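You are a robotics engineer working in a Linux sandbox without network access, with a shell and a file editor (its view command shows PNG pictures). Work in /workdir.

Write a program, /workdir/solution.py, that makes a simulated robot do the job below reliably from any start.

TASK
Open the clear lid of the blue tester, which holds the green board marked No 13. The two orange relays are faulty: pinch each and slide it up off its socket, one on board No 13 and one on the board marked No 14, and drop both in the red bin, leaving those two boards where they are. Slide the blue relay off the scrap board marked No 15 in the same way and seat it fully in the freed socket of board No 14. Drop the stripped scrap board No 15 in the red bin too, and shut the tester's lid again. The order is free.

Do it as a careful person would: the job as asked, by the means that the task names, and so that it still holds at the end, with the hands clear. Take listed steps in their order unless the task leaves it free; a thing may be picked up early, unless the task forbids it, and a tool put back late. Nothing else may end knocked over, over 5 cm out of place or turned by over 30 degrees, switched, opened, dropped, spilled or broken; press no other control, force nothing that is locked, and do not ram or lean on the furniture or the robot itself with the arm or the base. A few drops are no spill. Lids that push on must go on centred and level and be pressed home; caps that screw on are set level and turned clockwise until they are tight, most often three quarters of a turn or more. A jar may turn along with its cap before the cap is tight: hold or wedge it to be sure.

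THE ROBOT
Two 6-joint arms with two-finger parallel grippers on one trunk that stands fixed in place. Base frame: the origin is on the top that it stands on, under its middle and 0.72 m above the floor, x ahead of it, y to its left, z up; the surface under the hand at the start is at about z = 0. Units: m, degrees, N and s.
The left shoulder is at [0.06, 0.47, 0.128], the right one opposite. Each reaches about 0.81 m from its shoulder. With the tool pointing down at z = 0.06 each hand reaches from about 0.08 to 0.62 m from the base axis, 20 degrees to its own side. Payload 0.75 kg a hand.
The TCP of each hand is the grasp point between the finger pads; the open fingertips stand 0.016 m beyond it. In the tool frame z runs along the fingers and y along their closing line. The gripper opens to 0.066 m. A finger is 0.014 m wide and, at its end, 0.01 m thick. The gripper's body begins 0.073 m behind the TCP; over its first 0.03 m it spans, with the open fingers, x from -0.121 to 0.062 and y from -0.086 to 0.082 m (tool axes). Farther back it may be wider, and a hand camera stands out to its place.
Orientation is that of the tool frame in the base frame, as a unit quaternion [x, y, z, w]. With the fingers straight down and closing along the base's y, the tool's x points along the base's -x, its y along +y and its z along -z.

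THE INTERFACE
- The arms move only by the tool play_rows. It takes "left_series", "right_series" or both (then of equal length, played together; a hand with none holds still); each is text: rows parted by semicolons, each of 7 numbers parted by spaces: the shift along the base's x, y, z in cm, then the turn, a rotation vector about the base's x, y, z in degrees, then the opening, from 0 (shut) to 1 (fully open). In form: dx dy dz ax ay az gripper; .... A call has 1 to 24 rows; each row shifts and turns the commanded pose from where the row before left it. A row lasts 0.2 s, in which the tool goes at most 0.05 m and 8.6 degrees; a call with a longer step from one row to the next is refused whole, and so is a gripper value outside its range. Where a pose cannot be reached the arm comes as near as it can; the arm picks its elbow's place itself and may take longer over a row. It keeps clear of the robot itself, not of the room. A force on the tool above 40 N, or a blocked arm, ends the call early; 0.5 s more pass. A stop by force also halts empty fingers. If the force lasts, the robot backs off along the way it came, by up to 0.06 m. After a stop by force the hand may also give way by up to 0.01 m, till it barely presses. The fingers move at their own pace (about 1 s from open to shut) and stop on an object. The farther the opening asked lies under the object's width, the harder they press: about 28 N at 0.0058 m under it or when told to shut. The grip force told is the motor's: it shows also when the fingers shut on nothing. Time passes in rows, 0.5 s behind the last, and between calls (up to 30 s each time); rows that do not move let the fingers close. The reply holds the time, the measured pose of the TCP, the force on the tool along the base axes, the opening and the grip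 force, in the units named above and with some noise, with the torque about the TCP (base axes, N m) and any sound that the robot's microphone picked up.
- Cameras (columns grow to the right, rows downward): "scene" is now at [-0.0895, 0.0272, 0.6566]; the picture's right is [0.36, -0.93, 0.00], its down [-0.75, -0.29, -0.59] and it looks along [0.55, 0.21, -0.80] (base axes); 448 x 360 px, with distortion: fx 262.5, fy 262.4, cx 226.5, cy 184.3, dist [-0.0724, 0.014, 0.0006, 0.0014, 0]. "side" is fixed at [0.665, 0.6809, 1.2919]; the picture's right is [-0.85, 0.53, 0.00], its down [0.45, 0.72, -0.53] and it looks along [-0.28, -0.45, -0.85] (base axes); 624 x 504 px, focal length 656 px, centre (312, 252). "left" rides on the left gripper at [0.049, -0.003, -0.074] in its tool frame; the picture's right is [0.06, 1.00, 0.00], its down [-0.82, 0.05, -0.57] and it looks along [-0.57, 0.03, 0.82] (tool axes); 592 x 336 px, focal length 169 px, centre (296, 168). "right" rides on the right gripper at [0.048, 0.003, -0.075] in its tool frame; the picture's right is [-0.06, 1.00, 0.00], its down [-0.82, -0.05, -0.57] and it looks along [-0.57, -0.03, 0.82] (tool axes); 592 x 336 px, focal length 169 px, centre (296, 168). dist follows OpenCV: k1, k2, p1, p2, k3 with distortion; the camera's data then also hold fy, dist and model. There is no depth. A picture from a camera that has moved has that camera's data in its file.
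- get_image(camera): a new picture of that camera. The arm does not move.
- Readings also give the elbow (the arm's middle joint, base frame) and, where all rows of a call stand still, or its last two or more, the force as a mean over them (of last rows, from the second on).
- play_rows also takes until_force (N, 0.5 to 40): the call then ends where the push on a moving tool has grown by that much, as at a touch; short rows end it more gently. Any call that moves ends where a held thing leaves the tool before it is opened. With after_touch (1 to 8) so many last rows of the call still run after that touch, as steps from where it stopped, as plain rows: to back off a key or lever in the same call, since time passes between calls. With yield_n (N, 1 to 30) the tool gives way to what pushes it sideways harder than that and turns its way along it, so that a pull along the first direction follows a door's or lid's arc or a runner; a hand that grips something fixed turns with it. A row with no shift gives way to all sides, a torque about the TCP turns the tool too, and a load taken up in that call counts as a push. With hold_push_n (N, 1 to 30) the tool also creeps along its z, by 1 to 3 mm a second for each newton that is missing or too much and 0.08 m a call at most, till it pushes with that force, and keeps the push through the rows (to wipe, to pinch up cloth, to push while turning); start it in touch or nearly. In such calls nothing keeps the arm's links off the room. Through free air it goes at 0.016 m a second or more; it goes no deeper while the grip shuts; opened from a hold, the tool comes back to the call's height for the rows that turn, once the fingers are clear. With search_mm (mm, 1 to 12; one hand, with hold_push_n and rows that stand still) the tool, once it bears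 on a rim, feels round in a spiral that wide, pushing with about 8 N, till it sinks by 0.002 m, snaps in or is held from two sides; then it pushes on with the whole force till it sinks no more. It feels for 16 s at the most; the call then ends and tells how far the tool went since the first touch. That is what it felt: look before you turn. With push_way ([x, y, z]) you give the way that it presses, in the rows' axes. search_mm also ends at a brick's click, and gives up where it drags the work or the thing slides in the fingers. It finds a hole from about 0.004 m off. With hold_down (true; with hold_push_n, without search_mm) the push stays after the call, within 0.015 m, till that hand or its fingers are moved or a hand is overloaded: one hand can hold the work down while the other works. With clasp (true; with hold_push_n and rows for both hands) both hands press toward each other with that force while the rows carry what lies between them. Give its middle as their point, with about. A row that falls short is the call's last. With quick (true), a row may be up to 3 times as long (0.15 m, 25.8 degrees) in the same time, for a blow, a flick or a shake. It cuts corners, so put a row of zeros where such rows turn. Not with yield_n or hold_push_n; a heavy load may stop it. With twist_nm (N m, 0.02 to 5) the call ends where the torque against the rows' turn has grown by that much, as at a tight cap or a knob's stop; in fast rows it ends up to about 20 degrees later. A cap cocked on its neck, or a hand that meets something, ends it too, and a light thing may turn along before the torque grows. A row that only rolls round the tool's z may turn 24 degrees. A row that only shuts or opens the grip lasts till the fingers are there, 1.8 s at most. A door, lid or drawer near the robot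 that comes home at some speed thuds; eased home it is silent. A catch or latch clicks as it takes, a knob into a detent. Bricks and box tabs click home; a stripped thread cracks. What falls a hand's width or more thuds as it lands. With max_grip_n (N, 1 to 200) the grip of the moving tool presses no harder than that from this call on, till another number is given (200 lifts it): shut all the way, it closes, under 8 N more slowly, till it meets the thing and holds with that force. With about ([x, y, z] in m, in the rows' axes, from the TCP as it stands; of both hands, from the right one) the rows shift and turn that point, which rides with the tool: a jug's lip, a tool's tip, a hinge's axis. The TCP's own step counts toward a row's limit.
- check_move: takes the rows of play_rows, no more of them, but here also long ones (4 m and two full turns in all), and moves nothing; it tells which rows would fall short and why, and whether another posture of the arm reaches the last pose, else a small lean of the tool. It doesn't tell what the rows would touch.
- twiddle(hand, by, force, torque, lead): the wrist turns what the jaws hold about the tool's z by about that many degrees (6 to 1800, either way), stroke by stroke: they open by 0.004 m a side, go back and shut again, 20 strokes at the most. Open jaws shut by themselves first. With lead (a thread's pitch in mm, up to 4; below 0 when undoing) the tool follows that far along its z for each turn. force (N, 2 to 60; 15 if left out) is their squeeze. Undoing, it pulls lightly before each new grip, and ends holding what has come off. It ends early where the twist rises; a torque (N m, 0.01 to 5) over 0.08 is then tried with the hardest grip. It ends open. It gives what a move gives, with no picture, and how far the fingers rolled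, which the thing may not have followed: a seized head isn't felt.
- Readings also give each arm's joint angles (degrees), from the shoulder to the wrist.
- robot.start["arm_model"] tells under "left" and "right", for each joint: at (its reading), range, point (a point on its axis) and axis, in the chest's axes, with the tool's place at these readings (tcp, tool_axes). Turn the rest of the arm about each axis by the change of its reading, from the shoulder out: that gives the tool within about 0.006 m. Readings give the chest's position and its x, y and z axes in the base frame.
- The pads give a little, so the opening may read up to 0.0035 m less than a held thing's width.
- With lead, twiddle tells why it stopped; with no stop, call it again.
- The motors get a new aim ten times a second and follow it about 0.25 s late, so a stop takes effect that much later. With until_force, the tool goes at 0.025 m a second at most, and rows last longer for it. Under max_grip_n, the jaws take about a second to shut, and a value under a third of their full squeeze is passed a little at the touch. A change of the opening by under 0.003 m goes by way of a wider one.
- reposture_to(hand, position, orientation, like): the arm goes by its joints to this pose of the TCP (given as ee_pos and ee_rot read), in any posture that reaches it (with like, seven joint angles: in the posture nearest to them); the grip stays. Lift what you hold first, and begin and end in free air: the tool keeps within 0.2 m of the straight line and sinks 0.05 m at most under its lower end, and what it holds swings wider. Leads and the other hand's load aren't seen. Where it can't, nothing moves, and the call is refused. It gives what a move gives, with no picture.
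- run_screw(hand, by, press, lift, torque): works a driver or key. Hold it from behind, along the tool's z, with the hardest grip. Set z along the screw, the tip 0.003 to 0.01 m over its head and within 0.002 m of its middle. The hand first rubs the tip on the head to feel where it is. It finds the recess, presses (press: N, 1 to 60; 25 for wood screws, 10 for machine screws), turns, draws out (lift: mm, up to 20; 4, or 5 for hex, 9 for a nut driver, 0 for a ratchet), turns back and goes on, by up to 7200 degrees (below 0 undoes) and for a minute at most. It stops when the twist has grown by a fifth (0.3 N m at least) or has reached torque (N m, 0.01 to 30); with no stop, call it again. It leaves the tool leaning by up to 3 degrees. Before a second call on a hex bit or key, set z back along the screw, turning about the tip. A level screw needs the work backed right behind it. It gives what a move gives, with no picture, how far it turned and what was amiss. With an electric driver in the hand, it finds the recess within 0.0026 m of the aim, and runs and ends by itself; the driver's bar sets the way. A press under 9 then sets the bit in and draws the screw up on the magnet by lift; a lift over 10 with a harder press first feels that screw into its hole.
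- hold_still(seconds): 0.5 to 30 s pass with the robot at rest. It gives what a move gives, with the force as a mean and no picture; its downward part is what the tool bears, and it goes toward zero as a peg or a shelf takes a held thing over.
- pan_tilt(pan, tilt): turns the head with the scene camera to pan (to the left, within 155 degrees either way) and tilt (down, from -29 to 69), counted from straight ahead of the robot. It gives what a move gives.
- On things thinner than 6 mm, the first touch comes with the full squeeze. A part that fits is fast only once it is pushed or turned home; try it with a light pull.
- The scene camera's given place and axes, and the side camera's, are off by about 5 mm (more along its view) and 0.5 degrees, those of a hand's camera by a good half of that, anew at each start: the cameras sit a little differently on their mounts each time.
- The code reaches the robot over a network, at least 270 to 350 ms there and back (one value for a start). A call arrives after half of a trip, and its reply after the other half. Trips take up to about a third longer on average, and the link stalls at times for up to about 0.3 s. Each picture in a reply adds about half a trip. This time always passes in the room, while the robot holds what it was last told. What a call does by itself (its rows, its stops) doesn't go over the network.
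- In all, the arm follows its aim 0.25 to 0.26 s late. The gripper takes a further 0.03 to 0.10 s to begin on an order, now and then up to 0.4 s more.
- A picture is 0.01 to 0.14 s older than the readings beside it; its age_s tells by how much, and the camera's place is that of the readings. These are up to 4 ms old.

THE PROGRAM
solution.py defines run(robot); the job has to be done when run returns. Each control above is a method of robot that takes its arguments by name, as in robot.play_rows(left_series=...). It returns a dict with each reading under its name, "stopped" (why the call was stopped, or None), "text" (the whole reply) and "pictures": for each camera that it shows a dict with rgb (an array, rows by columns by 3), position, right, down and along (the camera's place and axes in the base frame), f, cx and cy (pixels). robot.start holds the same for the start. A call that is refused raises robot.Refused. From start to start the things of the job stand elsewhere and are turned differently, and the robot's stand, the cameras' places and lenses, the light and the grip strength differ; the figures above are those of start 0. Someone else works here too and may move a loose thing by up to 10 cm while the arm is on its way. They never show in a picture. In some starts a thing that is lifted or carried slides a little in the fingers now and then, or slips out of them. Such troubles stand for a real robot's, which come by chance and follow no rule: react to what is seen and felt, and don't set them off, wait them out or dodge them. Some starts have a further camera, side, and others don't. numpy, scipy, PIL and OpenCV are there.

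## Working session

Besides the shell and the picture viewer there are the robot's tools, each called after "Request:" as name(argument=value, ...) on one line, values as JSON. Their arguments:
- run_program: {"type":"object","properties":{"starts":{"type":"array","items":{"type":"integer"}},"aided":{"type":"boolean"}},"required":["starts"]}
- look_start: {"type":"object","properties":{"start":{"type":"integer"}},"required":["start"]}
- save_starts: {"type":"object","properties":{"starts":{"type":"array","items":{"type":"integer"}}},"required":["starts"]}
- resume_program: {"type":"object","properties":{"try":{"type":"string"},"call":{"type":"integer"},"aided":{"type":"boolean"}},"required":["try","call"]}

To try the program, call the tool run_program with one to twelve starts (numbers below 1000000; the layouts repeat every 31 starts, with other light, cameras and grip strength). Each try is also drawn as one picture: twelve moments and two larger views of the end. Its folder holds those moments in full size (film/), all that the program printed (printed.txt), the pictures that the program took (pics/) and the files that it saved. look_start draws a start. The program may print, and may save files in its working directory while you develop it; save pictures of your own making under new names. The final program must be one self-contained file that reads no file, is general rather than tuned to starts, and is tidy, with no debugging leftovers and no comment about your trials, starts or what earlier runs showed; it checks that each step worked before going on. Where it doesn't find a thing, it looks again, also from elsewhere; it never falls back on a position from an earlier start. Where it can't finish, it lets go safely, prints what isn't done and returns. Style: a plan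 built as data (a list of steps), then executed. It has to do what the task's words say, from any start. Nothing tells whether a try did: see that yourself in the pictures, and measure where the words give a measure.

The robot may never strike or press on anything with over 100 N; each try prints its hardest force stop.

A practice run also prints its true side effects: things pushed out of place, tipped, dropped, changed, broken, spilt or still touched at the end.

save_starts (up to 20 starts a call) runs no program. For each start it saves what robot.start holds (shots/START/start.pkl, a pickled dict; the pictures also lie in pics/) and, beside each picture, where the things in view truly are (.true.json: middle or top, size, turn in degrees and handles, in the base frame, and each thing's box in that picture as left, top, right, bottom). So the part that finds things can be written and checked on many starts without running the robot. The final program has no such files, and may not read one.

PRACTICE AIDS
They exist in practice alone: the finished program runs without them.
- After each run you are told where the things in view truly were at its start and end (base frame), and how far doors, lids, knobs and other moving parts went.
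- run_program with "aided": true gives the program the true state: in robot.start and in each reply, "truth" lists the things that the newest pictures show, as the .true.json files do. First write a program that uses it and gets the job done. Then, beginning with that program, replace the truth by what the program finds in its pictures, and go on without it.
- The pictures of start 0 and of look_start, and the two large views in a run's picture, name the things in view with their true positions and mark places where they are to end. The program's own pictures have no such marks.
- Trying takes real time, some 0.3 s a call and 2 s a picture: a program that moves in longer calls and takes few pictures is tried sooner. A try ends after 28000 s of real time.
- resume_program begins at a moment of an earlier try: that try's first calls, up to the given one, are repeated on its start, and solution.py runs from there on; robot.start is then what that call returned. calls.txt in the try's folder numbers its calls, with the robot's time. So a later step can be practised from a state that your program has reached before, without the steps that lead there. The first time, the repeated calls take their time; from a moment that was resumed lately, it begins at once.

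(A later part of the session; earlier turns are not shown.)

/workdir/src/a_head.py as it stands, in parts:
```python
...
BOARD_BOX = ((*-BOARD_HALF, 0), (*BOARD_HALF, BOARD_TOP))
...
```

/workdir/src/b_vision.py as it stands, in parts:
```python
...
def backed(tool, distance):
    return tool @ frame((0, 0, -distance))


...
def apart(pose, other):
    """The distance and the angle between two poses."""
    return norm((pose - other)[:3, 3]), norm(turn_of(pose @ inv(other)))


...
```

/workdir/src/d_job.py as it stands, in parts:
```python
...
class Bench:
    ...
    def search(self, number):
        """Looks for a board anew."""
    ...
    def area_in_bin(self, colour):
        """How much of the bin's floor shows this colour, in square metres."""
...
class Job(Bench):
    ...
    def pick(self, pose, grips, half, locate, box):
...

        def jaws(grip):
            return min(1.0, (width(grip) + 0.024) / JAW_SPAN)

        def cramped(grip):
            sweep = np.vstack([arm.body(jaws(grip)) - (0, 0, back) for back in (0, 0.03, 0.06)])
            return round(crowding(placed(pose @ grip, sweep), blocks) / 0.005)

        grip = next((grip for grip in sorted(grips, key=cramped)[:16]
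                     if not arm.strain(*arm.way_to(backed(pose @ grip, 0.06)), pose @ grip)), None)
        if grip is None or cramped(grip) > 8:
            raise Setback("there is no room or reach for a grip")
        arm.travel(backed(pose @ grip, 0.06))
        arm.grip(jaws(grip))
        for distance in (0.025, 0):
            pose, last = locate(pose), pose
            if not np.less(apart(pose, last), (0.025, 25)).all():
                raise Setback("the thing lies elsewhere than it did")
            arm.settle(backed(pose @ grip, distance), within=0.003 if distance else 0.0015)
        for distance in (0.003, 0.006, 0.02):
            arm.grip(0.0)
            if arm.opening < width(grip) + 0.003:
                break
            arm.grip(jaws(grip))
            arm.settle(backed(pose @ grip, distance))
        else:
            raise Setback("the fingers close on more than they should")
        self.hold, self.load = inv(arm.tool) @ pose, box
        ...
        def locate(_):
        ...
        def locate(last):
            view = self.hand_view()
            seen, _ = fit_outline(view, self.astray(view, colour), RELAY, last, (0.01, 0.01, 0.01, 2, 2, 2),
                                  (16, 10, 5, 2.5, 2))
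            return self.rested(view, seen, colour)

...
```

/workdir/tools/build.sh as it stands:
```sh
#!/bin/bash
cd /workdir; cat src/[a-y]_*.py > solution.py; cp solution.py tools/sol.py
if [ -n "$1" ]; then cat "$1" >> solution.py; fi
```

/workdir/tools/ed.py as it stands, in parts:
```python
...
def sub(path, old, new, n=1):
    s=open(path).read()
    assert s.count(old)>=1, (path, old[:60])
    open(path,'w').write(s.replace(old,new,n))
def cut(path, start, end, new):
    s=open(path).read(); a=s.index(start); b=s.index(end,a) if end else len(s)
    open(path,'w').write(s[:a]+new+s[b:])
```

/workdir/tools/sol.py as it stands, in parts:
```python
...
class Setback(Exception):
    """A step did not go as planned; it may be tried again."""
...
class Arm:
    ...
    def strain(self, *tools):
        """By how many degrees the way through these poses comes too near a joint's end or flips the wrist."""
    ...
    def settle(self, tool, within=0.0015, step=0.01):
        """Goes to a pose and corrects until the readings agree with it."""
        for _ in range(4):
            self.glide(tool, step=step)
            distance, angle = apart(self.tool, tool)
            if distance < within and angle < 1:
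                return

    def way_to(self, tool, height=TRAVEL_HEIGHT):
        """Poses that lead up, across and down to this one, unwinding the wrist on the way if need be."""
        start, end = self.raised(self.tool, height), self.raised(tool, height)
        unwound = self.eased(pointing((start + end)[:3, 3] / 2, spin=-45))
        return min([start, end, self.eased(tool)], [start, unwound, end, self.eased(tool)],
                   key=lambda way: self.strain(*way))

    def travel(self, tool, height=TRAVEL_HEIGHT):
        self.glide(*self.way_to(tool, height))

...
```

```bash
cd /workdir; sed -n 330,620p src/d_job.py; cat src/z_dev.py src/z_drop.py
```

```text
        arm, blocks = self.arm, self.blocks()[1:]
        tool = moved(tool, -tool[:3, 3])
        tool[2, 3] = -placed(tool @ self.hold, lattice(self.load))[:, 2].min()
        room = np.vstack([placed(tool, self.laden_body()), placed(tool, arm.body(1.0)), lattice(ELBOW_ROOM),
                          placed(pointing((0.01, 0, 0.03), lean=15), arm.body(1.0))])
        spot = min(SPOTS, key=lambda spot: 50 * crowding(room + spot, blocks) + norm(spot - arm.tool[:3, 3]))
        self.carry(moved(tool, spot + (0, 0, 0.02)))
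        arm.glide(moved(tool, spot), step=0.004, free=False)
        self.let_go()
        arm.glide(backed(arm.tool, 0.05), step=0.015)

    def carry_over_bin(self, aim):
        self.watch_bin()
        for _ in range(3):
            self.carry(aim())
            if not self.watch_bin():
                return
        raise Setback("the red bin does not stay put")

    def let_go(self, room=0.016):
        self.hold = None
        self.arm.grip(min(1.0, (self.arm.opening + room) / JAW_SPAN))

    def regroup(self):
        """Gets clear after a setback, keeping hold of what is still carried."""
        if self.hold is None or self.arm.empty:
            self.let_go(0.024)
        self.arm.glide(self.arm.eased(backed(self.arm.tool, 0.06 if self.hold is None else 0.02)),
                       step=0.015, free=False)

    # ---- relays

    def pull_relay(self, number):
        """Pinches a board's relay and slides it up off its socket."""
        colour = self.sockets[number]

        def locate(_):
            view = self.sight(number)
            if self.socket_holds(view, self.boards[number]) != colour:
                del self.sockets[number]
                raise Setback(f"no {colour} relay shows on board No {number}")
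            if colour == "blue":
                self.label = label_of(view, self.seat(number))
            return self.seat(number)

        try:
            self.pick(self.seat(number), relay_grips(self.seat(number), axes=[1]), RELAY_HALF, locate, RELAY_BOX)
        finally:
            if self.arm.jaws == 0:
                del self.sockets[number]
        board = fit_board(self.hand_view(), self.boards[number])
        if board is None or apart(board, self.boards[number])[0] > 0.008:
            self.arm.glide(moved(self.arm.tool, (0, 0, -0.018)), step=0.003, free=False)
            self.let_go()
            raise Setback(f"board No {number} does not show in its place under the lifted relay")

    def pick_stray(self, relay, grips, colour):
        """Picks up a relay that lies loose at about this pose."""
        def locate(last):
            view = self.hand_view()
            seen, _ = fit_outline(view, self.astray(view, colour), RELAY, last, (0.01, 0.01, 0.01, 2, 2, 2),
                                  (16, 10, 5, 2.5, 2))
            return self.rested(view, seen, colour)

        self.pick(relay, grips, RELAY_HALF, locate, RELAY_BOX)

    def fetch_blue_relay(self, target):
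        """Picks up the fallen blue relay, rolling it over on the bench until its label is on top."""
        arm = self.arm
        for _ in range(8):
            relay = self.find_stray("blue")
            if relay is None:
                raise Impasse("the blue relay was not found")
            relay = max((relay @ frame(turn=(roll, 0, 0)) for roll in range(0, 360, 90)), key=lambda pose: pose[2, 2])
            upright = self.blue_relay(self.view_from_above(relay, 0.065), relay)
            if upright is None:
                self.pick_stray(relay, relay_grips(relay, axes=[0] if tilt_of(relay) < 35 else [1, 2], best_lean=15),
                                "blue")
                self.set_down(pointing((0, 0, 0), lean=-48))
                continue
            self.pick_stray(upright, relay_grips(upright, axes=[1]), "blue")
            above = self.seat(target) @ frame((0, 0, 0.012)) @ inv(self.hold)
            if not arm.strain(*arm.way_to(above)) and not crowding(placed(above, arm.body(0.5)), self.blocks()):
                return
            self.set_down(inv(self.hold))
        raise Impasse("the blue relay could not be set upright")

    # ---- steps

    def survey(self):
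        self.arm.grip(1.0)
        for number in (14, 15, 13):
            if number not in self.boards:
                self.search(number)
        view = self.hand_view()
        brightness = np.maximum(view.rgb, self.robot.start["pictures"]["left"]["rgb"]).max(-1)
        mount = fit_mount(view, self.arm.tool, brightness)
        if mount is None:
            raise Setback("the fingers were not made out")
        self.mount = mount
        self.watch_bin()

    def swing_lid(self, goal):
        arm = self.arm
        arm.travel(self.above_lid())
        arm.grip(0.36)
        self.see_lid()
        tester = self.boards[13]
        arm.settle(bar_grip(tester, self.lid), within=0.002)
        arm.grip(0.0, force=15)
        end = goal if goal else -1.5
        arm.glide(*(bar_grip(tester, angle) for angle in np.linspace(self.lid, end + np.sign(self.lid - end) * 6, 24)))
        arm.glide(bar_grip(tester, end), step=0.002, free=False)
        arm.grip(0.36)
        self.lid = goal
        arm.glide(arm.eased(backed(bar_grip(tester, goal), 0.06)), step=0.015)
        self.see_lid()
        arm.glide(self.above_lid())
        if abs(self.lid - goal) > (5 if goal else 1.5):
            raise Setback(f"the lid stands at {self.lid:.0f} degrees")

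    def scrap_relay(self, number):
        arm, spot = self.arm, 0.015 if self.binned else -0.045

        def over(z):
            return self.along_bin((spot, 0, 0)) @ pointing((0, 0, z))

        if number in self.sockets:
            if number == 13 and self.lid < LID_OPEN - 10:
                raise Impasse("the lid is not open")
            self.pull_relay(number)
        elif self.hold is None:
            stray = self.find_stray("orange")
            if stray is None and not self.gained_relay():
                raise Impasse("the relay shows neither in the bin nor on the bench")
            if stray is None:
                return
            self.pick_stray(stray, relay_grips(stray), "orange")
        self.carry_over_bin(lambda: over(TRAVEL_HEIGHT))
        self.see_bin()
        arm.glide(arm.eased(over(0.11)), step=0.02)
        self.let_go(0.012)
        if not self.gained_relay():
            raise Setback("the relay does not show in the bin")

    def gained_relay(self):
        """Whether the bin holds more orange than when this was last so."""
        area = self.area_in_bin("orange")
        gained = area > self.binned + 0.0005
        if gained:
            self.binned = area
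        return gained

    def is_seated(self, number):
        """Whether the blue relay sits fully in a board's socket."""
        above = self.seat(number) @ pointing((0, 0, 0.06))
        self.sockets.pop(number, None)
        self.arm.travel(above, height=0.08 if apart(above, self.arm.tool)[0] < 0.04 else TRAVEL_HEIGHT)
        relay = self.blue_relay(self.sight(number), self.seat(number))
        if relay is not None and np.abs(self.foot(number, relay)).max() < 0.0025:
            self.sockets[number] = "blue"
        return number in self.sockets

    def foot(self, number, relay):
        """By how much each corner of a relay's foot is off its place in a board's socket."""
        return placed(inv(self.seat(number)) @ relay, RELAY_FOOT) - RELAY_FOOT

    def move_relay(self, source, target):
        arm = self.arm
        if self.sockets.get(target) == "orange":
            raise Impasse(f"the socket of board No {target} is not free")
        if source in self.sockets:
            self.pull_relay(source)
        elif self.hold is None:
            if self.is_seated(target):
                return
            self.fetch_blue_relay(target)

        def over(gap, against=0):
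            return self.seat(target) @ frame(np.subtract((0, 0, gap), against)) @ inv(self.hold)

        self.carry(over(0.018))
        lined_up, drift = False, np.zeros(3)
        for _ in range(40):
            relay = self.blue_relay(self.sight(target), arm.tool @ self.hold)
            if relay is None:
                raise Setback("the blue relay's label does not show")
            self.hold = inv(arm.tool) @ relay
            foot = self.foot(target, relay)
            off, high = np.abs(foot[:, :2]).max(), foot[:, 2].max()
            if off < 0.0025 and high < SOCKET_DEPTH - 0.0012:
                break
            if lined_up:
                drift[:2] = np.clip(drift[:2] + 0.4 * foot[:, :2].mean(0), -0.0015, 0.0015)
            lined_up = off < 0.0008 and high < SOCKET_DEPTH + 0.004
            if lined_up:
                arm.glide(over(0.003, drift), step=0.003, free=False)
            else:
                arm.glide(over(0.0083), step=0.003)
        else:
            raise Setback("the blue relay does not go into the socket")
        arm.glide(over(-0.003), step=0.002, free=False)
        arm.glide(arm.tool, free=False)
        self.let_go(0.02)
        arm.glide(backed(arm.tool, 0.03), step=0.008)
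        if not self.is_seated(target):
            raise Setback("the blue relay is not seated")

    def scrap_board(self, number):
        arm = self.arm
        if number in self.sockets:
            raise Impasse(f"board No {number} is not stripped")

        def locate(_):
            self.sight(number)
            return self.boards[number]

        def over(z):
            return self.along_bin((-0.01, 0, z)) @ frame(turn=(0, 0, turn)) @ inv(self.hold)

        if self.hold is None:
            self.search(number)
            board = self.boards[number]
            if self.in_bin(board):
                return
            grips = tipped_grips(board, [pointing(place, spin=90) for place in CAPACITORS], 90)
            self.pick(board, grips, CAPACITOR_HALF, locate, BOARD_BOX)
        turn = -90 if (inv(self.hold)[:3, 0] @ (0, 1, 0)) < 0 else 90
        self.carry_over_bin(lambda: over(0.17))
        board = fit_board(self.hand_view(), arm.tool @ self.hold)
        if board is not None:
            self.hold = inv(arm.tool) @ board
        arm.settle(arm.eased(over(0.15)), within=0.003, step=0.02)
        arm.glide(arm.eased(over(0.09)), step=0.01)
        self.let_go(0.008)
        if self.area_in_bin("green") < 0.005:
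            raise Setback(f"board No {number} does not show in the bin")

    def withdraw(self):
        self.arm.travel(pointing((0.22, 0.3, 0.3)))

    def empty_hand(self):
        if self.hold is not None:
            self.set_down(frame(turn=(0, 0, heading(self.arm.tool @ self.hold))) @ inv(self.hold))

    def perform(self, step, *arguments):
        """Runs a step, and again after a setback; tells whether it was done."""
        for _ in range(TRIES):
            try:
                if self.upset:
                    self.regroup()
                self.upset = False
                self.arm.anchor(anew=True)
                step(self, *arguments)
                return True
            except (Setback, self.robot.Refused, np.linalg.LinAlgError) as setback:
                print(f"  setback: {setback}")
                self.upset = True
                if isinstance(setback, Impasse):
                    break
        return False


# What is to be done, the step that does it, and whether all later steps depend on it.
PLAN = [
    ("find the boards and the bin", (Job.survey,), True),
    ("open the tester's lid", (Job.swing_lid, LID_OPEN), False),
    ("drop the relay of board No 13 in the bin", (Job.scrap_relay, 13), False),
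    ("shut the tester's lid", (Job.swing_lid, 0), False),
    ("drop the relay of board No 14 in the bin", (Job.scrap_relay, 14), False),
    ("seat the blue relay on board No 14", (Job.move_relay, 15, 14), False),
    ("drop board No 15 in the bin", (Job.scrap_board, 15), False),
    ("see that the blue relay is still seated", (Job.move_relay, 15, 14), False),
    ("take the hand clear", (Job.withdraw,), False),
]


def run(robot):
    job, undone = Job(robot), []
    for index, (name, step, vital) in enumerate(PLAN):
        print(name)
        if not job.perform(*step):
            job.perform(Job.empty_hand)
            undone += [later for later, _, _ in PLAN[index:]] if vital else [name]
            if vital:
                break
    print("Not done: " + "; ".join(undone) if undone else "All done.")


import builtins
np.set_printoptions(precision=1, suppress=True, linewidth=200)
_F=open('trace.txt','w')
class LOG: time=0; n=0; count=0; share=0
def T(*a): builtins.print(f"#{LOG.n} t{LOG.time:.0f}",*a,file=_F,flush=True)
def print(*a):
    T('==',*a)
    if ('setback' in a[0] and 'test' != a[0][-4:]) or 'done' in a[0]: builtins.print(f"#{LOG.n}",a[0][:110])
def P(p): return 'None' if p is None else f"{p[:3,3]*1000}{turn_of(p)}"
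def D(p,q): return 'None' if p is None else f"{(p-q)[:3,3]*1000}{turn_of(p@inv(q))}"
def wrap(owner,name,after):
    f=owner[name] if isinstance(owner,dict) else getattr(owner,name)
    def g(*a,**k):
        r=f(*a,**k); after(r,*a,**k); return r
    owner.__setitem__(name,g) if isinstance(owner,dict) else setattr(owner,name,g)
G=globals()
wrap(Arm,'glide',lambda r,s,*t,**k:T(' to',t[-1][:3,3]*1000,'lean %.0f'%(180-tilt_of(t[-1])),'err',D(s.tool,t[-1]),'op %.1f'%(s.opening*1000)))
wrap(G,'match_marks',lambda r,*a:setattr(LOG,'count',r[1]))
wrap(G,'fit_outline',lambda r,*a:setattr(LOG,'share',r[1]))
wrap(G,'fit_board',lambda r,v,g,**k:T('    board',LOG.count,D(r,g) if not k else P(r)))
wrap(G,'fit_lid',lambda r,*a:T('    lid',r))
wrap(G,'fit_mount',lambda r,*a:T('    mount',P(r),LOG.share))
wrap(G,'fit_label',lambda r,v,l,g:T('    label',D(r,g)))
wrap(Bench,'watch_bin',lambda r,s:T('    watch_bin',r,'%.2f'%LOG.share,P(s.bin)))
wrap(Bench,'see_bin',lambda r,s:T('    see_bin','%.2f'%(LOG.share),P(s.bin)))
wrap(Bench,'area_in_bin',lambda r,s,c:T('    area %.4f'%r))
wrap(Bench,'find_stray',lambda r,s,c:T('    stray',P(r)))
wrap(Job,'foot',lambda r,*a:T('    foot',r.mean(0)*1000,'off %.1f high %.1f'%(np.abs(r[:,:2]).max()*1000,r[:,2].max()*1000)))
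class Proxy:
    def __init__(s, robot): s.r=robot; s.start=robot.start; s.Refused=robot.Refused
    def __getattr__(s, name):
        def call(**kw):
            r=getattr(s.r,name)(**kw); LOG.n+=1; LOG.time=r.get('time',LOG.time)
            extra=[l for l in r['text'].split('\n') if not l.startswith(('stops so','left_','right_','chest','head','time','left joints'))]
            if name!='get_image' and extra: T("TEXT",extra)
            if name=='get_image' and r.get('truth'): T('      truth',' '.join(f"{t['name'][:5]}{t['centre']}{t.get('yaw',t.get('now'))}/{t.get('tilt','')}" for t in r['truth'] if t['name'] in('relay','circuit board') and t['centre'][1]>-0.18))
            return r
        return call
_run=run
def run(robot): _run(Proxy(robot))

# deliberate releases, for testing the recovery
MODE='@MODE@'
if MODE=='blue': TRIES=14; PLAN=[p for p in PLAN if 'lid' not in p[0] and 'No 13' not in p[0] and 'board No 15' not in p[0]]
if MODE=='board': TRIES=14; PLAN=[p for p in PLAN if 'find' in p[0] or 'drop board' in p[0]]; _sv=Job.survey
if MODE=='orange': TRIES=14; PLAN=PLAN[:5]
_carry=Job.carry
class DR: left={}; rng=None
def truth(job,name):
    t=job.robot.get_image(camera='scene').get('truth') or []
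    return ' '.join(f"{x['centre']}{x.get('yaw')}/{x.get('tilt','')}" for x in t if x['name']==name and -0.2<x['centre'][1] and x['centre'][1:] not in([0.422,0.069],[0.472,0.069],[0.522,0.069]) and not (name!='relay' and x['centre'][2]==0.062))
def carry(job,goal):
    import sys
    caller=sys._getframe(1).f_code.co_name; arm=job.arm
    if DR.rng is None: DR.rng=np.random.default_rng(int(abs(job.bin[0,3])*1e7)+@SEED@)
    r=DR.rng
    key=(caller,job.load is BOARD_BOX,job.binned>0)
    left=DR.left.setdefault(key,{'all':1,'orange':2*(caller=='carry_over_bin'),'blue':2*(caller=='move_relay'),'board':3*key[1]}[MODE])
    if not left or caller=='set_down': return _carry(job,goal)
    f=r.uniform(0,1)
    if MODE=='blue':
        p=job.seat(14)[:3,3]+(0.16*f,r.uniform(-0.01,0.02),r.uniform(0.035,0.06))
        arm.travel(pointing(p,lean=r.uniform(-40,25),spin=r.uniform(-60,60)),0.12)
    else:
        if caller=='carry_over_bin': f*=0.8
        g=arm.glide; arm.glide=lambda *w:g(*w[:1+int(f*len(w))])
        try: _carry(job,goal)
        finally: del arm.glide
    DR.left[key]-=1; job.let_go(0.008); job.robot.hold_still(seconds=1)
    builtins.print(f"#{LOG.n} REL {f:.2f} z{arm.tool[2,3]:.2f}",truth(job,'circuit board' if key[1] else 'relay'))
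    raise Setback('test')
Job.carry=carry
if MODE=='board':
    def strip(job):
        job.pull_relay(15); job.carry_over_bin(lambda: job.along_bin((0,0,0))@pointing((0,0,0.19))); job.let_go(0.012)
    PLAN.insert(1,('strip',(strip,),True))
```

```bash
cd /workdir; cat tools/ed.py; cat > /tmp/e1.py <<'EOF'
from ed import *
cut(J,'''        grip = next((grip for grip in sorted(grips, key=cramped)[:16]''','''        for distance in (0.003, 0.006, 0.02):''','''        for _ in range(3):
            grip = next((grip for grip in sorted(grips, key=cramped)[:16]
                         if not arm.strain(*arm.way_to(backed(pose @ grip, 0.06)), pose @ grip)), None)
            if grip is None or cramped(grip) > 8:
                raise Setback("there is no room or reach for a grip")
            arm.travel(backed(pose @ grip, 0.06))
            arm.grip(jaws(grip))
            for distance in (0.025, 0):
                pose, last, blocks = locate(pose), pose, self.blocks()
                if not np.less(apart(pose, last), (0.025, 25)).all():
                    break
                arm.settle(backed(pose @ grip, distance), within=0.003 if distance else 0.0015)
            else:
                break
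        else:
            raise Setback("the thing does not stay where it was seen")
''')
sub(J,'''        if self.hold is None:
            self.search(number)
            board''','''        if self.hold is None:
            if self.load is BOARD_BOX and self.area_in_bin("green") > 0.005:
                return
            self.search(number)
            board''')
EOF
tools/py /tmp/e1.py; sed -n '/def pick(/,/def laden_body/p' src/d_job.py
```

```text
H,V,A,J,Z=['/workdir/src/'+n for n in('a_head.py','b_vision.py','c_arm.py','d_job.py','z_dev.py')]
def sub(path, old, new, n=1):
    s=open(path).read()
    assert s.count(old)>=1, (path, old[:60])
    open(path,'w').write(s.replace(old,new,n))
def cut(path, start, end, new):
    s=open(path).read(); a=s.index(start); b=s.index(end,a) if end else len(s)
    open(path,'w').write(s[:a]+new+s[b:])
    def pick(self, pose, grips, half, locate, box):
        """Lifts a thing by a part of this half size, with the clearest of these grips.

        locate(last pose) measures the thing on the way, and box is the room that it takes up.
        """
        arm, blocks = self.arm, self.blocks()

        def width(grip):
            return 2 * np.abs(grip[:3, 1]) @ half

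        def jaws(grip):
            return min(1.0, (width(grip) + 0.024) / JAW_SPAN)

        def cramped(grip):
            sweep = np.vstack([arm.body(jaws(grip)) - (0, 0, back) for back in (0, 0.03, 0.06)])
            return round(crowding(placed(pose @ grip, sweep), blocks) / 0.005)

        for _ in range(3):
            grip = next((grip for grip in sorted(grips, key=cramped)[:16]
                         if not arm.strain(*arm.way_to(backed(pose @ grip, 0.06)), pose @ grip)), None)
            if grip is None or cramped(grip) > 8:
                raise Setback("there is no room or reach for a grip")
            arm.travel(backed(pose @ grip, 0.06))
            arm.grip(jaws(grip))
            for distance in (0.025, 0):
                pose, last, blocks = locate(pose), pose, self.blocks()
                if not np.less(apart(pose, last), (0.025, 25)).all():
                    break
                arm.settle(backed(pose @ grip, distance), within=0.003 if distance else 0.0015)
            else:
                break
        else:
            raise Setback("the thing does not stay where it was seen")
        for distance in (0.003, 0.006, 0.02):
            arm.grip(0.0)
            if arm.opening < width(grip) + 0.003:
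                break
            arm.grip(jaws(grip))
            arm.settle(backed(pose @ grip, distance))
        else:
            raise Setback("the fingers close on more than they should")
        self.hold, self.load = inv(arm.tool) @ pose, box
        start = arm.tool
        for height in (0.004, 0.009, 0.018):
            arm.glide(moved(start, (0, 0, height)), step=0.003)

    def laden_body(self):
```

```bash
cd /workdir; tools/build.sh src/z_dev.py; python -c "import ast;ast.parse(open('solution.py').read())"
```

```text
(no output)
```

Request:
run_program(starts=[40,41,42,43,44,45,46,47])

```text
start 40: the program ran to its end; ended at 420 s after 169 calls; force stops 0; side effects: none; picture: runs/018_start40/film.png
truly, at the start (base frame, m): tester lid middle [0.386, 0.42, 0.089], turned to -0.0 degrees (shut 0.0, open 85.0); relay middle [0.392, 0.472, 0.069], turned -90.0 degrees; reject bin middle [0.354, -0.062, 0.063], turned 91.0 degrees; relay middle [0.222, 0.202, 0.017], turned -90.0 degrees; relay middle [0.382, 0.202, 0.017], turned -90.0 degrees; relay socket of board No 14 top [0.222, 0.202, 0.002], turned -90.0 degrees; circuit board middle [0.38, 0.15, 0.01], turned -90.0 degrees; lid middle [0.43, -0.47, 0.236], turned -90.0 degrees; deionised water bottle middle [0.43, -0.47, 0.122], turned -90.0 degrees; tester power switch middle [0.267, 0.335, 0.071], turned to 0.0 degrees (shut 0.0, open 90.0); tester start button middle [0.267, 0.385, 0.061], slid to -0.0 (shut 0.0, open 0.004); antistatic brush middle [0.27, -0.5, 0.018], turned -90.0 degrees; spare gripper jaw middle [0.26, -0.41, 0.006], turned -90.0 degrees; circuit board middle [0.39, 0.42, 0.062], turned -90.0 degrees; board tester middle [0.355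, 0.42, 0.035], turned -90.0 degrees; circuit board middle [0.435, -0.66, 0.064], turned -90.0 degrees
truly, at the end (base frame, m): tester lid middle [0.386, 0.42, 0.089], turned to 0.0 degrees (shut 0.0, open 85.0); relay middle [0.281, -0.096, 0.019], turned 29.0 degrees; reject bin middle [0.354, -0.063, 0.063], turned 91.0 degrees; relay middle [0.378, -0.073, 0.019], turned -67.0 degrees; relay middle [0.223, 0.201, 0.017], turned -90.0 degrees; relay socket of board No 14 top [0.223, 0.202, 0.002], turned -90.0 degrees; circuit board middle [0.346, -0.044, 0.041], turned -179.0 degrees; lid middle [0.43, -0.47, 0.236], turned -90.0 degrees; tester power switch middle [0.267, 0.335, 0.071], turned to 0.0 degrees (shut 0.0, open 90.0); tester start button middle [0.267, 0.385, 0.061], slid to -0.0 (shut 0.0, open 0.004); deionised water bottle middle [0.43, -0.47, 0.122], turned -90.0 degrees; antistatic brush middle [0.27, -0.5, 0.018], turned -90.0 degrees; circuit board middle [0.39, 0.42, 0.062], turned -90.0 degrees; board tester middle [0.355, 0.42, 0.035], turned -90.0 degrees; spare gripper jaw middle [0.26, -0.41, 0.006], turned -90.0 degrees; circuit board middle [0.221, 0.15, 0.01], turned -90.0 degrees
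truly, parts that move: tester lid turns from 0 (shut) to 85 (open) degrees: -0 at the start, -0 to 83.8 on the way, 0 at the end; tester power switch turns from 0 (shut) to 90 (open) degrees: 0 at the start, 0 to 0 on the way, 0 at the end; tester start button slides from 0 (shut) to 4 (open) mm: -0 at the start, -0 to -0 on the way, -0 at the end; loader magazine door turns from 0 (shut) to 90 (open) degrees: 0 at the start, 0 to 0 on the way, 0 at the end
#169 All done.

start 41: the program ran to its end; ended at 424 s after 181 calls; force stops 0; side effects: none; picture: runs/018_start41/film.png
truly, at the start (base frame, m): tester lid middle [0.386, 0.42, 0.089], turned to -0.0 degrees (shut 0.0, open 85.0); relay middle [0.392, 0.472, 0.069], turned -90.0 degrees; reject bin middle [0.252, -0.057, 0.063], turned 90.0 degrees; relay middle [0.222, 0.202, 0.017], turned -90.0 degrees; relay middle [0.382, 0.202, 0.017], turned -90.0 degrees; relay socket of board No 14 top [0.222, 0.202, 0.002], turned -90.0 degrees; circuit board middle [0.38, 0.15, 0.01], turned -90.0 degrees; lid middle [0.43, -0.47, 0.236], turned -90.0 degrees; deionised water bottle middle [0.43, -0.47, 0.122], turned -90.0 degrees; tester start button middle [0.267, 0.385, 0.061], slid to -0.0 (shut 0.0, open 0.004); circuit board middle [0.39, 0.42, 0.062], turned -90.0 degrees; tester power switch middle [0.267, 0.335, 0.071], turned to 0.0 degrees (shut 0.0, open 90.0); board tester middle [0.355, 0.42, 0.035], turned -90.0 degrees; antistatic brush middle [0.27, -0.5, 0.018], turned -90.0 degrees; spare gripper jaw middle [0.26, -0.41, 0.006], turned -90.0 degrees; circuit board middle [0.435, -0.66, 0.064], turned -90.0 degrees
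truly, at the end (base frame, m): tester lid middle [0.386, 0.42, 0.089], turned to 0.0 degrees (shut 0.0, open 85.0); relay middle [0.17, -0.067, 0.029], turned -103.0 degrees; reject bin middle [0.252, -0.057, 0.063], turned 90.0 degrees; relay middle [0.279, -0.083, 0.019], turned -89.0 degrees; relay middle [0.222, 0.2, 0.017], turned -90.0 degrees; relay socket of board No 14 top [0.222, 0.201, 0.002], turned -90.0 degrees; circuit board middle [0.261, -0.041, 0.046], turned -180.0 degrees; lid middle [0.43, -0.47, 0.236], turned -90.0 degrees; tester power switch middle [0.267, 0.335, 0.071], turned to 0.0 degrees (shut 0.0, open 90.0); tester start button middle [0.267, 0.385, 0.061], slid to -0.0 (shut 0.0, open 0.004); deionised water bottle middle [0.43, -0.47, 0.122], turned -90.0 degrees; antistatic brush middle [0.27, -0.5, 0.018], turned -90.0 degrees; circuit board middle [0.39, 0.42, 0.062], turned -90.0 degrees; spare gripper jaw middle [0.26, -0.41, 0.006], turned -90.0 degrees; board tester middle [0.355, 0.42, 0.035], turned -90.0 degrees; circuit board middle [0.22, 0.149, 0.01], turned -90.0 degrees
truly, parts that move: tester lid turns from 0 (shut) to 85 (open) degrees: -0 at the start, -0 to 85 on the way, 0 at the end; tester start button slides from 0 (shut) to 4 (open) mm: -0 at the start, -0 to -0 on the way, -0 at the end; tester power switch turns from 0 (shut) to 90 (open) degrees: 0 at the start, 0 to 0 on the way, 0 at the end
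#181 All done.

start 42: the program ran to its end; ended at 382 s after 155 calls; force stops 0; side effects: none; picture: runs/018_start42/film.png
truly, at the start (base frame, m): tester lid middle [0.386, 0.42, 0.089], turned to -0.0 degrees (shut 0.0, open 85.0); relay middle [0.392, 0.472, 0.069], turned -90.0 degrees; reject bin middle [0.407, -0.046, 0.063], turned 74.0 degrees; relay middle [0.222, 0.202, 0.017], turned -90.0 degrees; relay middle [0.382, 0.202, 0.017], turned -90.0 degrees; relay socket of board No 14 top [0.222, 0.202, 0.002], turned -90.0 degrees; circuit board middle [0.38, 0.15, 0.01], turned -90.0 degrees; lid middle [0.43, -0.47, 0.236], turned -90.0 degrees; deionised water bottle middle [0.43, -0.47, 0.122], turned -90.0 degrees; tester power switch middle [0.267, 0.335, 0.071], turned to 0.0 degrees (shut 0.0, open 90.0); tester start button middle [0.267, 0.385, 0.061], slid to -0.0 (shut 0.0, open 0.004); antistatic brush middle [0.27, -0.5, 0.018], turned -90.0 degrees; circuit board middle [0.39, 0.42, 0.062], turned -90.0 degrees; spare gripper jaw middle [0.26, -0.41, 0.006], turned -90.0 degrees; board tester middle [0.355, 0.42, 0.035], turned -90.0 degrees; circuit board middle [0.435, -0.66, 0.064], turned -90.0 degrees
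truly, at the end (base frame, m): tester lid middle [0.386, 0.42, 0.089], turned to 0.0 degrees (shut 0.0, open 85.0); relay middle [0.332, -0.047, 0.019], turned -172.0 degrees; reject bin middle [0.407, -0.046, 0.063], turned 74.0 degrees; relay middle [0.44, -0.061, 0.019], turned -102.0 degrees; relay middle [0.223, 0.201, 0.017], turned -90.0 degrees; relay socket of board No 14 top [0.222, 0.201, 0.002], turned -90.0 degrees; circuit board middle [0.406, -0.045, 0.044], turned 164.0 degrees; lid middle [0.43, -0.47, 0.236], turned -90.0 degrees; tester power switch middle [0.267, 0.335, 0.071], turned to 0.0 degrees (shut 0.0, open 90.0); tester start button middle [0.267, 0.385, 0.061], slid to -0.0 (shut 0.0, open 0.004); deionised water bottle middle [0.43, -0.47, 0.122], turned -90.0 degrees; antistatic brush middle [0.27, -0.5, 0.018], turned -90.0 degrees; circuit board middle [0.389, 0.419, 0.062], turned -90.0 degrees; board tester middle [0.355, 0.42, 0.035], turned -90.0 degrees; spare gripper jaw middle [0.26, -0.41, 0.006], turned -90.0 degrees; circuit board middle [0.22, 0.149, 0.01], turned -90.0 degrees
truly, parts that move: tester lid turns from 0 (shut) to 85 (open) degrees: -0 at the start, -0 to 83.3 on the way, 0 at the end; tester power switch turns from 0 (shut) to 90 (open) degrees: 0 at the start, 0 to 0 on the way, 0 at the end; tester start button slides from 0 (shut) to 4 (open) mm: -0 at the start, -0 to -0 on the way, -0 at the end; loader magazine door turns from 0 (shut) to 90 (open) degrees: 0 at the start, 0 to 0 on the way, 0 at the end
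#155 All done.

start 43: the program ran to its end; ended at 821 s after 355 calls; force stops 0; side effects: none; picture: runs/018_start43/film.png
truly, at the start (base frame, m): tester lid middle [0.386, 0.47, 0.089], turned to -0.0 degrees (shut 0.0, open 85.0); relay middle [0.392, 0.522, 0.069], turned -90.0 degrees; reject bin middle [0.441, -0.016, 0.063], turned 84.0 degrees; relay middle [0.222, 0.252, 0.017], turned -90.0 degrees; relay middle [0.382, 0.252, 0.017], turned -90.0 degrees; relay socket of board No 14 top [0.222, 0.252, 0.002], turned -90.0 degrees; circuit board middle [0.38, 0.2, 0.01], turned -90.0 degrees; lid middle [0.43, -0.42, 0.236], turned -90.0 degrees; deionised water bottle middle [0.43, -0.42, 0.122], turned -90.0 degrees; tester power switch middle [0.267, 0.385, 0.071], turned to 0.0 degrees (shut 0.0, open 90.0); antistatic brush middle [0.27, -0.45, 0.018], turned -90.0 degrees; circuit board middle [0.435, -0.61, 0.064], turned -90.0 degrees; tester start button middle [0.267, 0.435, 0.061], slid to -0.0 (shut 0.0, open 0.004); spare gripper jaw middle [0.26, -0.36, 0.006], turned -90.0 degrees; circuit board middle [0.475, -0.61, 0.064], turned -90.0 degrees; circuit board middle [0.515, -0.61, 0.064], turned -90.0 degrees
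truly, at the end (base frame, m): tester lid middle [0.386, 0.47, 0.089], turned to -0.0 degrees (shut 0.0, open 85.0); relay middle [0.4, -0.021, 0.019], turned 161.0 degrees; reject bin middle [0.435, -0.008, 0.063], turned 81.0 degrees; relay middle [0.13, 0.07, 0.015], turned -85.0 degrees; relay middle [0.225, 0.248, 0.017], turned -90.0 degrees; relay socket of board No 14 top [0.224, 0.249, 0.002], turned -90.0 degrees; circuit board middle [0.461, -0.004, 0.034], turned 172.0 degrees; lid middle [0.43, -0.42, 0.236], turned -90.0 degrees; tester power switch middle [0.267, 0.385, 0.071], turned to 0.0 degrees (shut 0.0, open 90.0); deionised water bottle middle [0.43, -0.42, 0.122], turned -90.0 degrees; tester start button middle [0.267, 0.435, 0.061], slid to -0.0 (shut 0.0, open 0.004); circuit board middle [0.222, 0.197, 0.01], turned -90.0 degrees; antistatic brush middle [0.27, -0.45, 0.018], turned -90.0 degrees; circuit board middle [0.435, -0.61, 0.064], turned -90.0 degrees; spare gripper jaw middle [0.26, -0.36, 0.006], turned -90.0 degrees; circuit board middle [0.475, -0.61, 0.064], turned -90.0 degrees
truly, parts that move: tester lid turns from 0 (shut) to 85 (open) degrees: -0 at the start, -0 to 84.7 on the way, -0 at the end; tester power switch turns from 0 (shut) to 90 (open) degrees: 0 at the start, 0 to 0 on the way, 0 at the end; tester start button slides from 0 (shut) to 4 (open) mm: -0 at the start, -0 to -0 on the way, -0 at the end; loader magazine door turns from 0 (shut) to 90 (open) degrees: 0 at the start, 0 to 0 on the way, 0 at the end
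#96   setback: the red bin does not stay put
#105   setback: the red bin does not stay put
#114   setback: the red bin does not stay put
#123   setback: the red bin does not stay put
#132   setback: the red bin does not stay put
#141   setback: the red bin does not stay put
#150   setback: the red bin does not stay put
#159   setback: the red bin does not stay put
#238   setback: the red bin does not stay put
#252   setback: the red bin does not stay put
#269   setback: the red bin does not stay put
#286   setback: the red bin does not stay put
#355 Not done: drop the relay of board No 14 in the bin

start 44: the program ran to its end; ended at 379 s after 156 calls; force stops 0; side effects: none; picture: runs/018_start44/film.png
truly, at the start (base frame, m): tester lid middle [0.386, 0.42, 0.089], turned to -0.0 degrees (shut 0.0, open 85.0); relay middle [0.392, 0.472, 0.069], turned -90.0 degrees; reject bin middle [0.235, -0.061, 0.063], turned 91.0 degrees; relay middle [0.222, 0.202, 0.017], turned -90.0 degrees; relay middle [0.382, 0.202, 0.017], turned -90.0 degrees; relay socket of board No 14 top [0.222, 0.202, 0.002], turned -90.0 degrees; circuit board middle [0.38, 0.15, 0.01], turned -90.0 degrees; lid middle [0.43, -0.47, 0.236], turned -90.0 degrees; deionised water bottle middle [0.43, -0.47, 0.122], turned -90.0 degrees; tester start button middle [0.267, 0.385, 0.061], slid to -0.0 (shut 0.0, open 0.004); tester power switch middle [0.267, 0.335, 0.071], turned to 0.0 degrees (shut 0.0, open 90.0); circuit board middle [0.39, 0.42, 0.062], turned -90.0 degrees; board tester middle [0.355, 0.42, 0.035], turned -90.0 degrees; antistatic brush middle [0.27, -0.5, 0.018], turned -90.0 degrees; spare gripper jaw middle [0.26, -0.41, 0.006],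 turned -90.0 degrees; circuit board middle [0.435, -0.66, 0.064], turned -90.0 degrees
truly, at the end (base frame, m): tester lid middle [0.386, 0.42, 0.089], turned to -0.0 degrees (shut 0.0, open 85.0); relay middle [0.158, -0.092, 0.02], turned 7.0 degrees; reject bin middle [0.235, -0.058, 0.063], turned 92.0 degrees; relay middle [0.241, -0.059, 0.019], turned -88.0 degrees; relay middle [0.224, 0.201, 0.017], turned -90.0 degrees; relay socket of board No 14 top [0.223, 0.201, 0.002], turned -90.0 degrees; circuit board middle [0.222, -0.037, 0.042], turned -178.0 degrees; lid middle [0.43, -0.47, 0.236], turned -90.0 degrees; tester power switch middle [0.267, 0.335, 0.071], turned to 0.0 degrees (shut 0.0, open 90.0); tester start button middle [0.267, 0.385, 0.061], slid to -0.0 (shut 0.0, open 0.004); deionised water bottle middle [0.43, -0.47, 0.122], turned -90.0 degrees; antistatic brush middle [0.27, -0.5, 0.018], turned -90.0 degrees; circuit board middle [0.39, 0.419, 0.062], turned -90.0 degrees; board tester middle [0.355, 0.42, 0.035], turned -90.0 degrees; spare gripper jaw middle [0.26, -0.41, 0.006], turned -90.0 degrees; circuit board middle [0.221, 0.149, 0.01], turned -90.0 degrees
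truly, parts that move: tester lid turns from 0 (shut) to 85 (open) degrees: -0 at the start, -0 to 83.9 on the way, -0 at the end; tester start button slides from 0 (shut) to 4 (open) mm: -0 at the start, -0 to -0 on the way, -0 at the end; tester power switch turns from 0 (shut) to 90 (open) degrees: 0 at the start, 0 to 0 on the way, 0 at the end
#156 All done.

start 45: the program ran to its end; ended at 381 s after 156 calls; force stops 0; side effects: none; picture: runs/018_start45/film.png
truly, at the start (base frame, m): tester lid middle [0.386, 0.37, 0.089], turned to -0.0 degrees (shut 0.0, open 85.0); relay middle [0.392, 0.422, 0.069], turned -90.0 degrees; reject bin middle [0.416, -0.1, 0.063], turned -107.0 degrees; relay middle [0.222, 0.152, 0.017], turned -90.0 degrees; relay middle [0.382, 0.152, 0.017], turned -90.0 degrees; relay socket of board No 14 top [0.222, 0.152, 0.002], turned -90.0 degrees; circuit board middle [0.38, 0.1, 0.01], turned -90.0 degrees; lid middle [0.43, -0.52, 0.236], turned -90.0 degrees; deionised water bottle middle [0.43, -0.52, 0.122], turned -90.0 degrees; circuit board middle [0.39, 0.37, 0.062], turned -90.0 degrees; tester start button middle [0.267, 0.335, 0.061], slid to -0.0 (shut 0.0, open 0.004); tester power switch middle [0.267, 0.285, 0.071], turned to 0.0 degrees (shut 0.0, open 90.0); board tester middle [0.355, 0.37, 0.035], turned -90.0 degrees; antistatic brush middle [0.27, -0.55, 0.018], turned -90.0 degrees; spare gripper jaw middle [0.26, -0.46, 0.006], turned -90.0 degrees; stock bin middle [0.315, -0.295, 0.063], turned -90.0 degrees
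truly, at the end (base frame, m): tester lid middle [0.386, 0.37, 0.089], turned to -0.0 degrees (shut 0.0, open 85.0); relay middle [0.338, -0.088, 0.02], turned 125.0 degrees; reject bin middle [0.416, -0.1, 0.063], turned -107.0 degrees; relay middle [0.475, -0.084, 0.019], turned 88.0 degrees; relay middle [0.221, 0.151, 0.017], turned -90.0 degrees; relay socket of board No 14 top [0.222, 0.152, 0.002], turned -90.0 degrees; circuit board middle [0.419, -0.118, 0.042], turned 163.0 degrees; lid middle [0.43, -0.52, 0.236], turned -90.0 degrees; tester power switch middle [0.267, 0.285, 0.071], turned to 0.0 degrees (shut 0.0, open 90.0); tester start button middle [0.267, 0.335, 0.061], slid to -0.0 (shut 0.0, open 0.004); deionised water bottle middle [0.43, -0.52, 0.122], turned -90.0 degrees; circuit board middle [0.39, 0.371, 0.062], turned -90.0 degrees; board tester middle [0.355, 0.37, 0.035], turned -90.0 degrees; antistatic brush middle [0.27, -0.55, 0.018], turned -90.0 degrees; spare gripper jaw middle [0.26, -0.46, 0.006], turned -90.0 degrees; stock bin middle [0.315, -0.295, 0.063], turned -90.0 degrees
truly, parts that move: tester lid turns from 0 (shut) to 85 (open) degrees: -0 at the start, -0 to 85 on the way, -0 at the end; tester start button slides from 0 (shut) to 4 (open) mm: -0 at the start, -0 to -0 on the way, -0 at the end; tester power switch turns from 0 (shut) to 90 (open) degrees: 0 at the start, 0 to 0 on the way, 0 at the end; loader magazine door turns from 0 (shut) to 90 (open) degrees: 0 at the start, 0 to 0 on the way, 0 at the end
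#156 All done.

start 46: the program ran to its end; ended at 386 s after 161 calls; force stops 0; side effects: none; picture: runs/018_start46/film.png
truly, at the start (base frame, m): tester lid middle [0.386, 0.42, 0.089], turned to -0.0 degrees (shut 0.0, open 85.0); relay middle [0.392, 0.472, 0.069], turned -90.0 degrees; reject bin middle [0.309, -0.065, 0.063], turned -96.0 degrees; relay middle [0.222, 0.202, 0.017], turned -90.0 degrees; relay middle [0.382, 0.202, 0.017], turned -90.0 degrees; relay socket of board No 14 top [0.222, 0.202, 0.002], turned -90.0 degrees; circuit board middle [0.38, 0.15, 0.01], turned -90.0 degrees; lid middle [0.43, -0.47, 0.236], turned -90.0 degrees; tester power switch middle [0.267, 0.335, 0.071], turned to 0.0 degrees (shut 0.0, open 90.0); deionised water bottle middle [0.43, -0.47, 0.122], turned -90.0 degrees; tester start button middle [0.267, 0.385, 0.061], slid to -0.0 (shut 0.0, open 0.004); antistatic brush middle [0.27, -0.5, 0.018], turned -90.0 degrees; circuit board middle [0.39, 0.42, 0.062], turned -90.0 degrees; board tester middle [0.355, 0.42, 0.035], turned -90.0 degrees; spare gripper jaw middle [0.26, -0.41, 0.006], turned -90.0 degrees; circuit board middle [0.435, -0.66, 0.064], turned -90.0 degrees
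truly, at the end (base frame, m): tester lid middle [0.386, 0.42, 0.089], turned to -0.0 degrees (shut 0.0, open 85.0); relay middle [0.249, -0.097, 0.02], turned -35.0 degrees; reject bin middle [0.309, -0.065, 0.063], turned -96.0 degrees; relay middle [0.322, -0.075, 0.019], turned -79.0 degrees; relay middle [0.223, 0.202, 0.017], turned -90.0 degrees; relay socket of board No 14 top [0.223, 0.201, 0.002], turned -90.0 degrees; circuit board middle [0.296, -0.047, 0.04], turned 174.0 degrees; lid middle [0.43, -0.47, 0.236], turned -90.0 degrees; tester power switch middle [0.267, 0.335, 0.071], turned to 0.0 degrees (shut 0.0, open 90.0); tester start button middle [0.267, 0.385, 0.061], slid to -0.0 (shut 0.0, open 0.004); deionised water bottle middle [0.43, -0.47, 0.122], turned -90.0 degrees; antistatic brush middle [0.27, -0.5, 0.018], turned -90.0 degrees; circuit board middle [0.39, 0.419, 0.062], turned -90.0 degrees; board tester middle [0.355, 0.42, 0.035], turned -90.0 degrees; spare gripper jaw middle [0.26, -0.41, 0.006], turned -90.0 degrees; circuit board middle [0.221, 0.149, 0.01], turned -90.0 degrees
truly, parts that move: tester lid turns from 0 (shut) to 85 (open) degrees: -0 at the start, -0 to 84.4 on the way, -0 at the end; tester power switch turns from 0 (shut) to 90 (open) degrees: 0 at the start, 0 to 0 on the way, 0 at the end; tester start button slides from 0 (shut) to 4 (open) mm: -0 at the start, -0 to -0 on the way, -0 at the end
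#161 All done.

start 47: the program ran to its end; ended at 398 s after 172 calls; force stops 0; side effects: none; picture: runs/018_start47/film.png
truly, at the start (base frame, m): tester lid middle [0.386, 0.42, 0.089], turned to -0.0 degrees (shut 0.0, open 85.0); relay middle [0.392, 0.472, 0.069], turned -90.0 degrees; reject bin middle [0.355, -0.058, 0.063], turned 84.0 degrees; relay middle [0.222, 0.202, 0.017], turned -90.0 degrees; relay middle [0.382, 0.202, 0.017], turned -90.0 degrees; relay socket of board No 14 top [0.222, 0.202, 0.002], turned -90.0 degrees; circuit board middle [0.38, 0.15, 0.01], turned -90.0 degrees; lid middle [0.43, -0.47, 0.236], turned -90.0 degrees; deionised water bottle middle [0.43, -0.47, 0.122], turned -90.0 degrees; tester power switch middle [0.267, 0.335, 0.071], turned to 0.0 degrees (shut 0.0, open 90.0); tester start button middle [0.267, 0.385, 0.061], slid to -0.0 (shut 0.0, open 0.004); circuit board middle [0.39, 0.42, 0.062], turned -90.0 degrees; antistatic brush middle [0.27, -0.5, 0.018], turned -90.0 degrees; board tester middle [0.355, 0.42, 0.035], turned -90.0 degrees; spare gripper jaw middle [0.26, -0.41, 0.006], turned -90.0 degrees; circuit board middle [0.435, -0.66, 0.064], turned -90.0 degrees
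truly, at the end (base frame, m): tester lid middle [0.386, 0.42, 0.089], turned to -0.0 degrees (shut 0.0, open 85.0); relay middle [0.27, -0.083, 0.019], turned 164.0 degrees; reject bin middle [0.356, -0.052, 0.063], turned 85.0 degrees; relay middle [0.392, -0.042, 0.02], turned 75.0 degrees; relay middle [0.222, 0.202, 0.017], turned -90.0 degrees; relay socket of board No 14 top [0.222, 0.202, 0.002], turned -90.0 degrees; circuit board middle [0.338, -0.033, 0.045], turned 175.0 degrees; lid middle [0.43, -0.47, 0.236], turned -90.0 degrees; tester power switch middle [0.267, 0.335, 0.071], turned to 0.0 degrees (shut 0.0, open 90.0); tester start button middle [0.267, 0.385, 0.061], slid to -0.0 (shut 0.0, open 0.004); deionised water bottle middle [0.43, -0.47, 0.122], turned -90.0 degrees; antistatic brush middle [0.27, -0.5, 0.018], turned -90.0 degrees; circuit board middle [0.39, 0.421, 0.062], turned -90.0 degrees; spare gripper jaw middle [0.26, -0.41, 0.006], turned -90.0 degrees; board tester middle [0.355, 0.42, 0.035], turned -90.0 degrees; circuit board middle [0.22, 0.15, 0.01], turned -90.0 degrees
truly, parts that move: tester lid turns from 0 (shut) to 85 (open) degrees: -0 at the start, -0 to 84.5 on the way, -0 at the end; tester power switch turns from 0 (shut) to 90 (open) degrees: 0 at the start, 0 to 0 on the way, 0 at the end; tester start button slides from 0 (shut) to 4 (open) mm: -0 at the start, -0 to -0 on the way, -0 at the end; loader magazine door turns from 0 (shut) to 90 (open) degrees: 0 at the start, 0 to 0 on the way, 0 at the end
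#172 All done.
```

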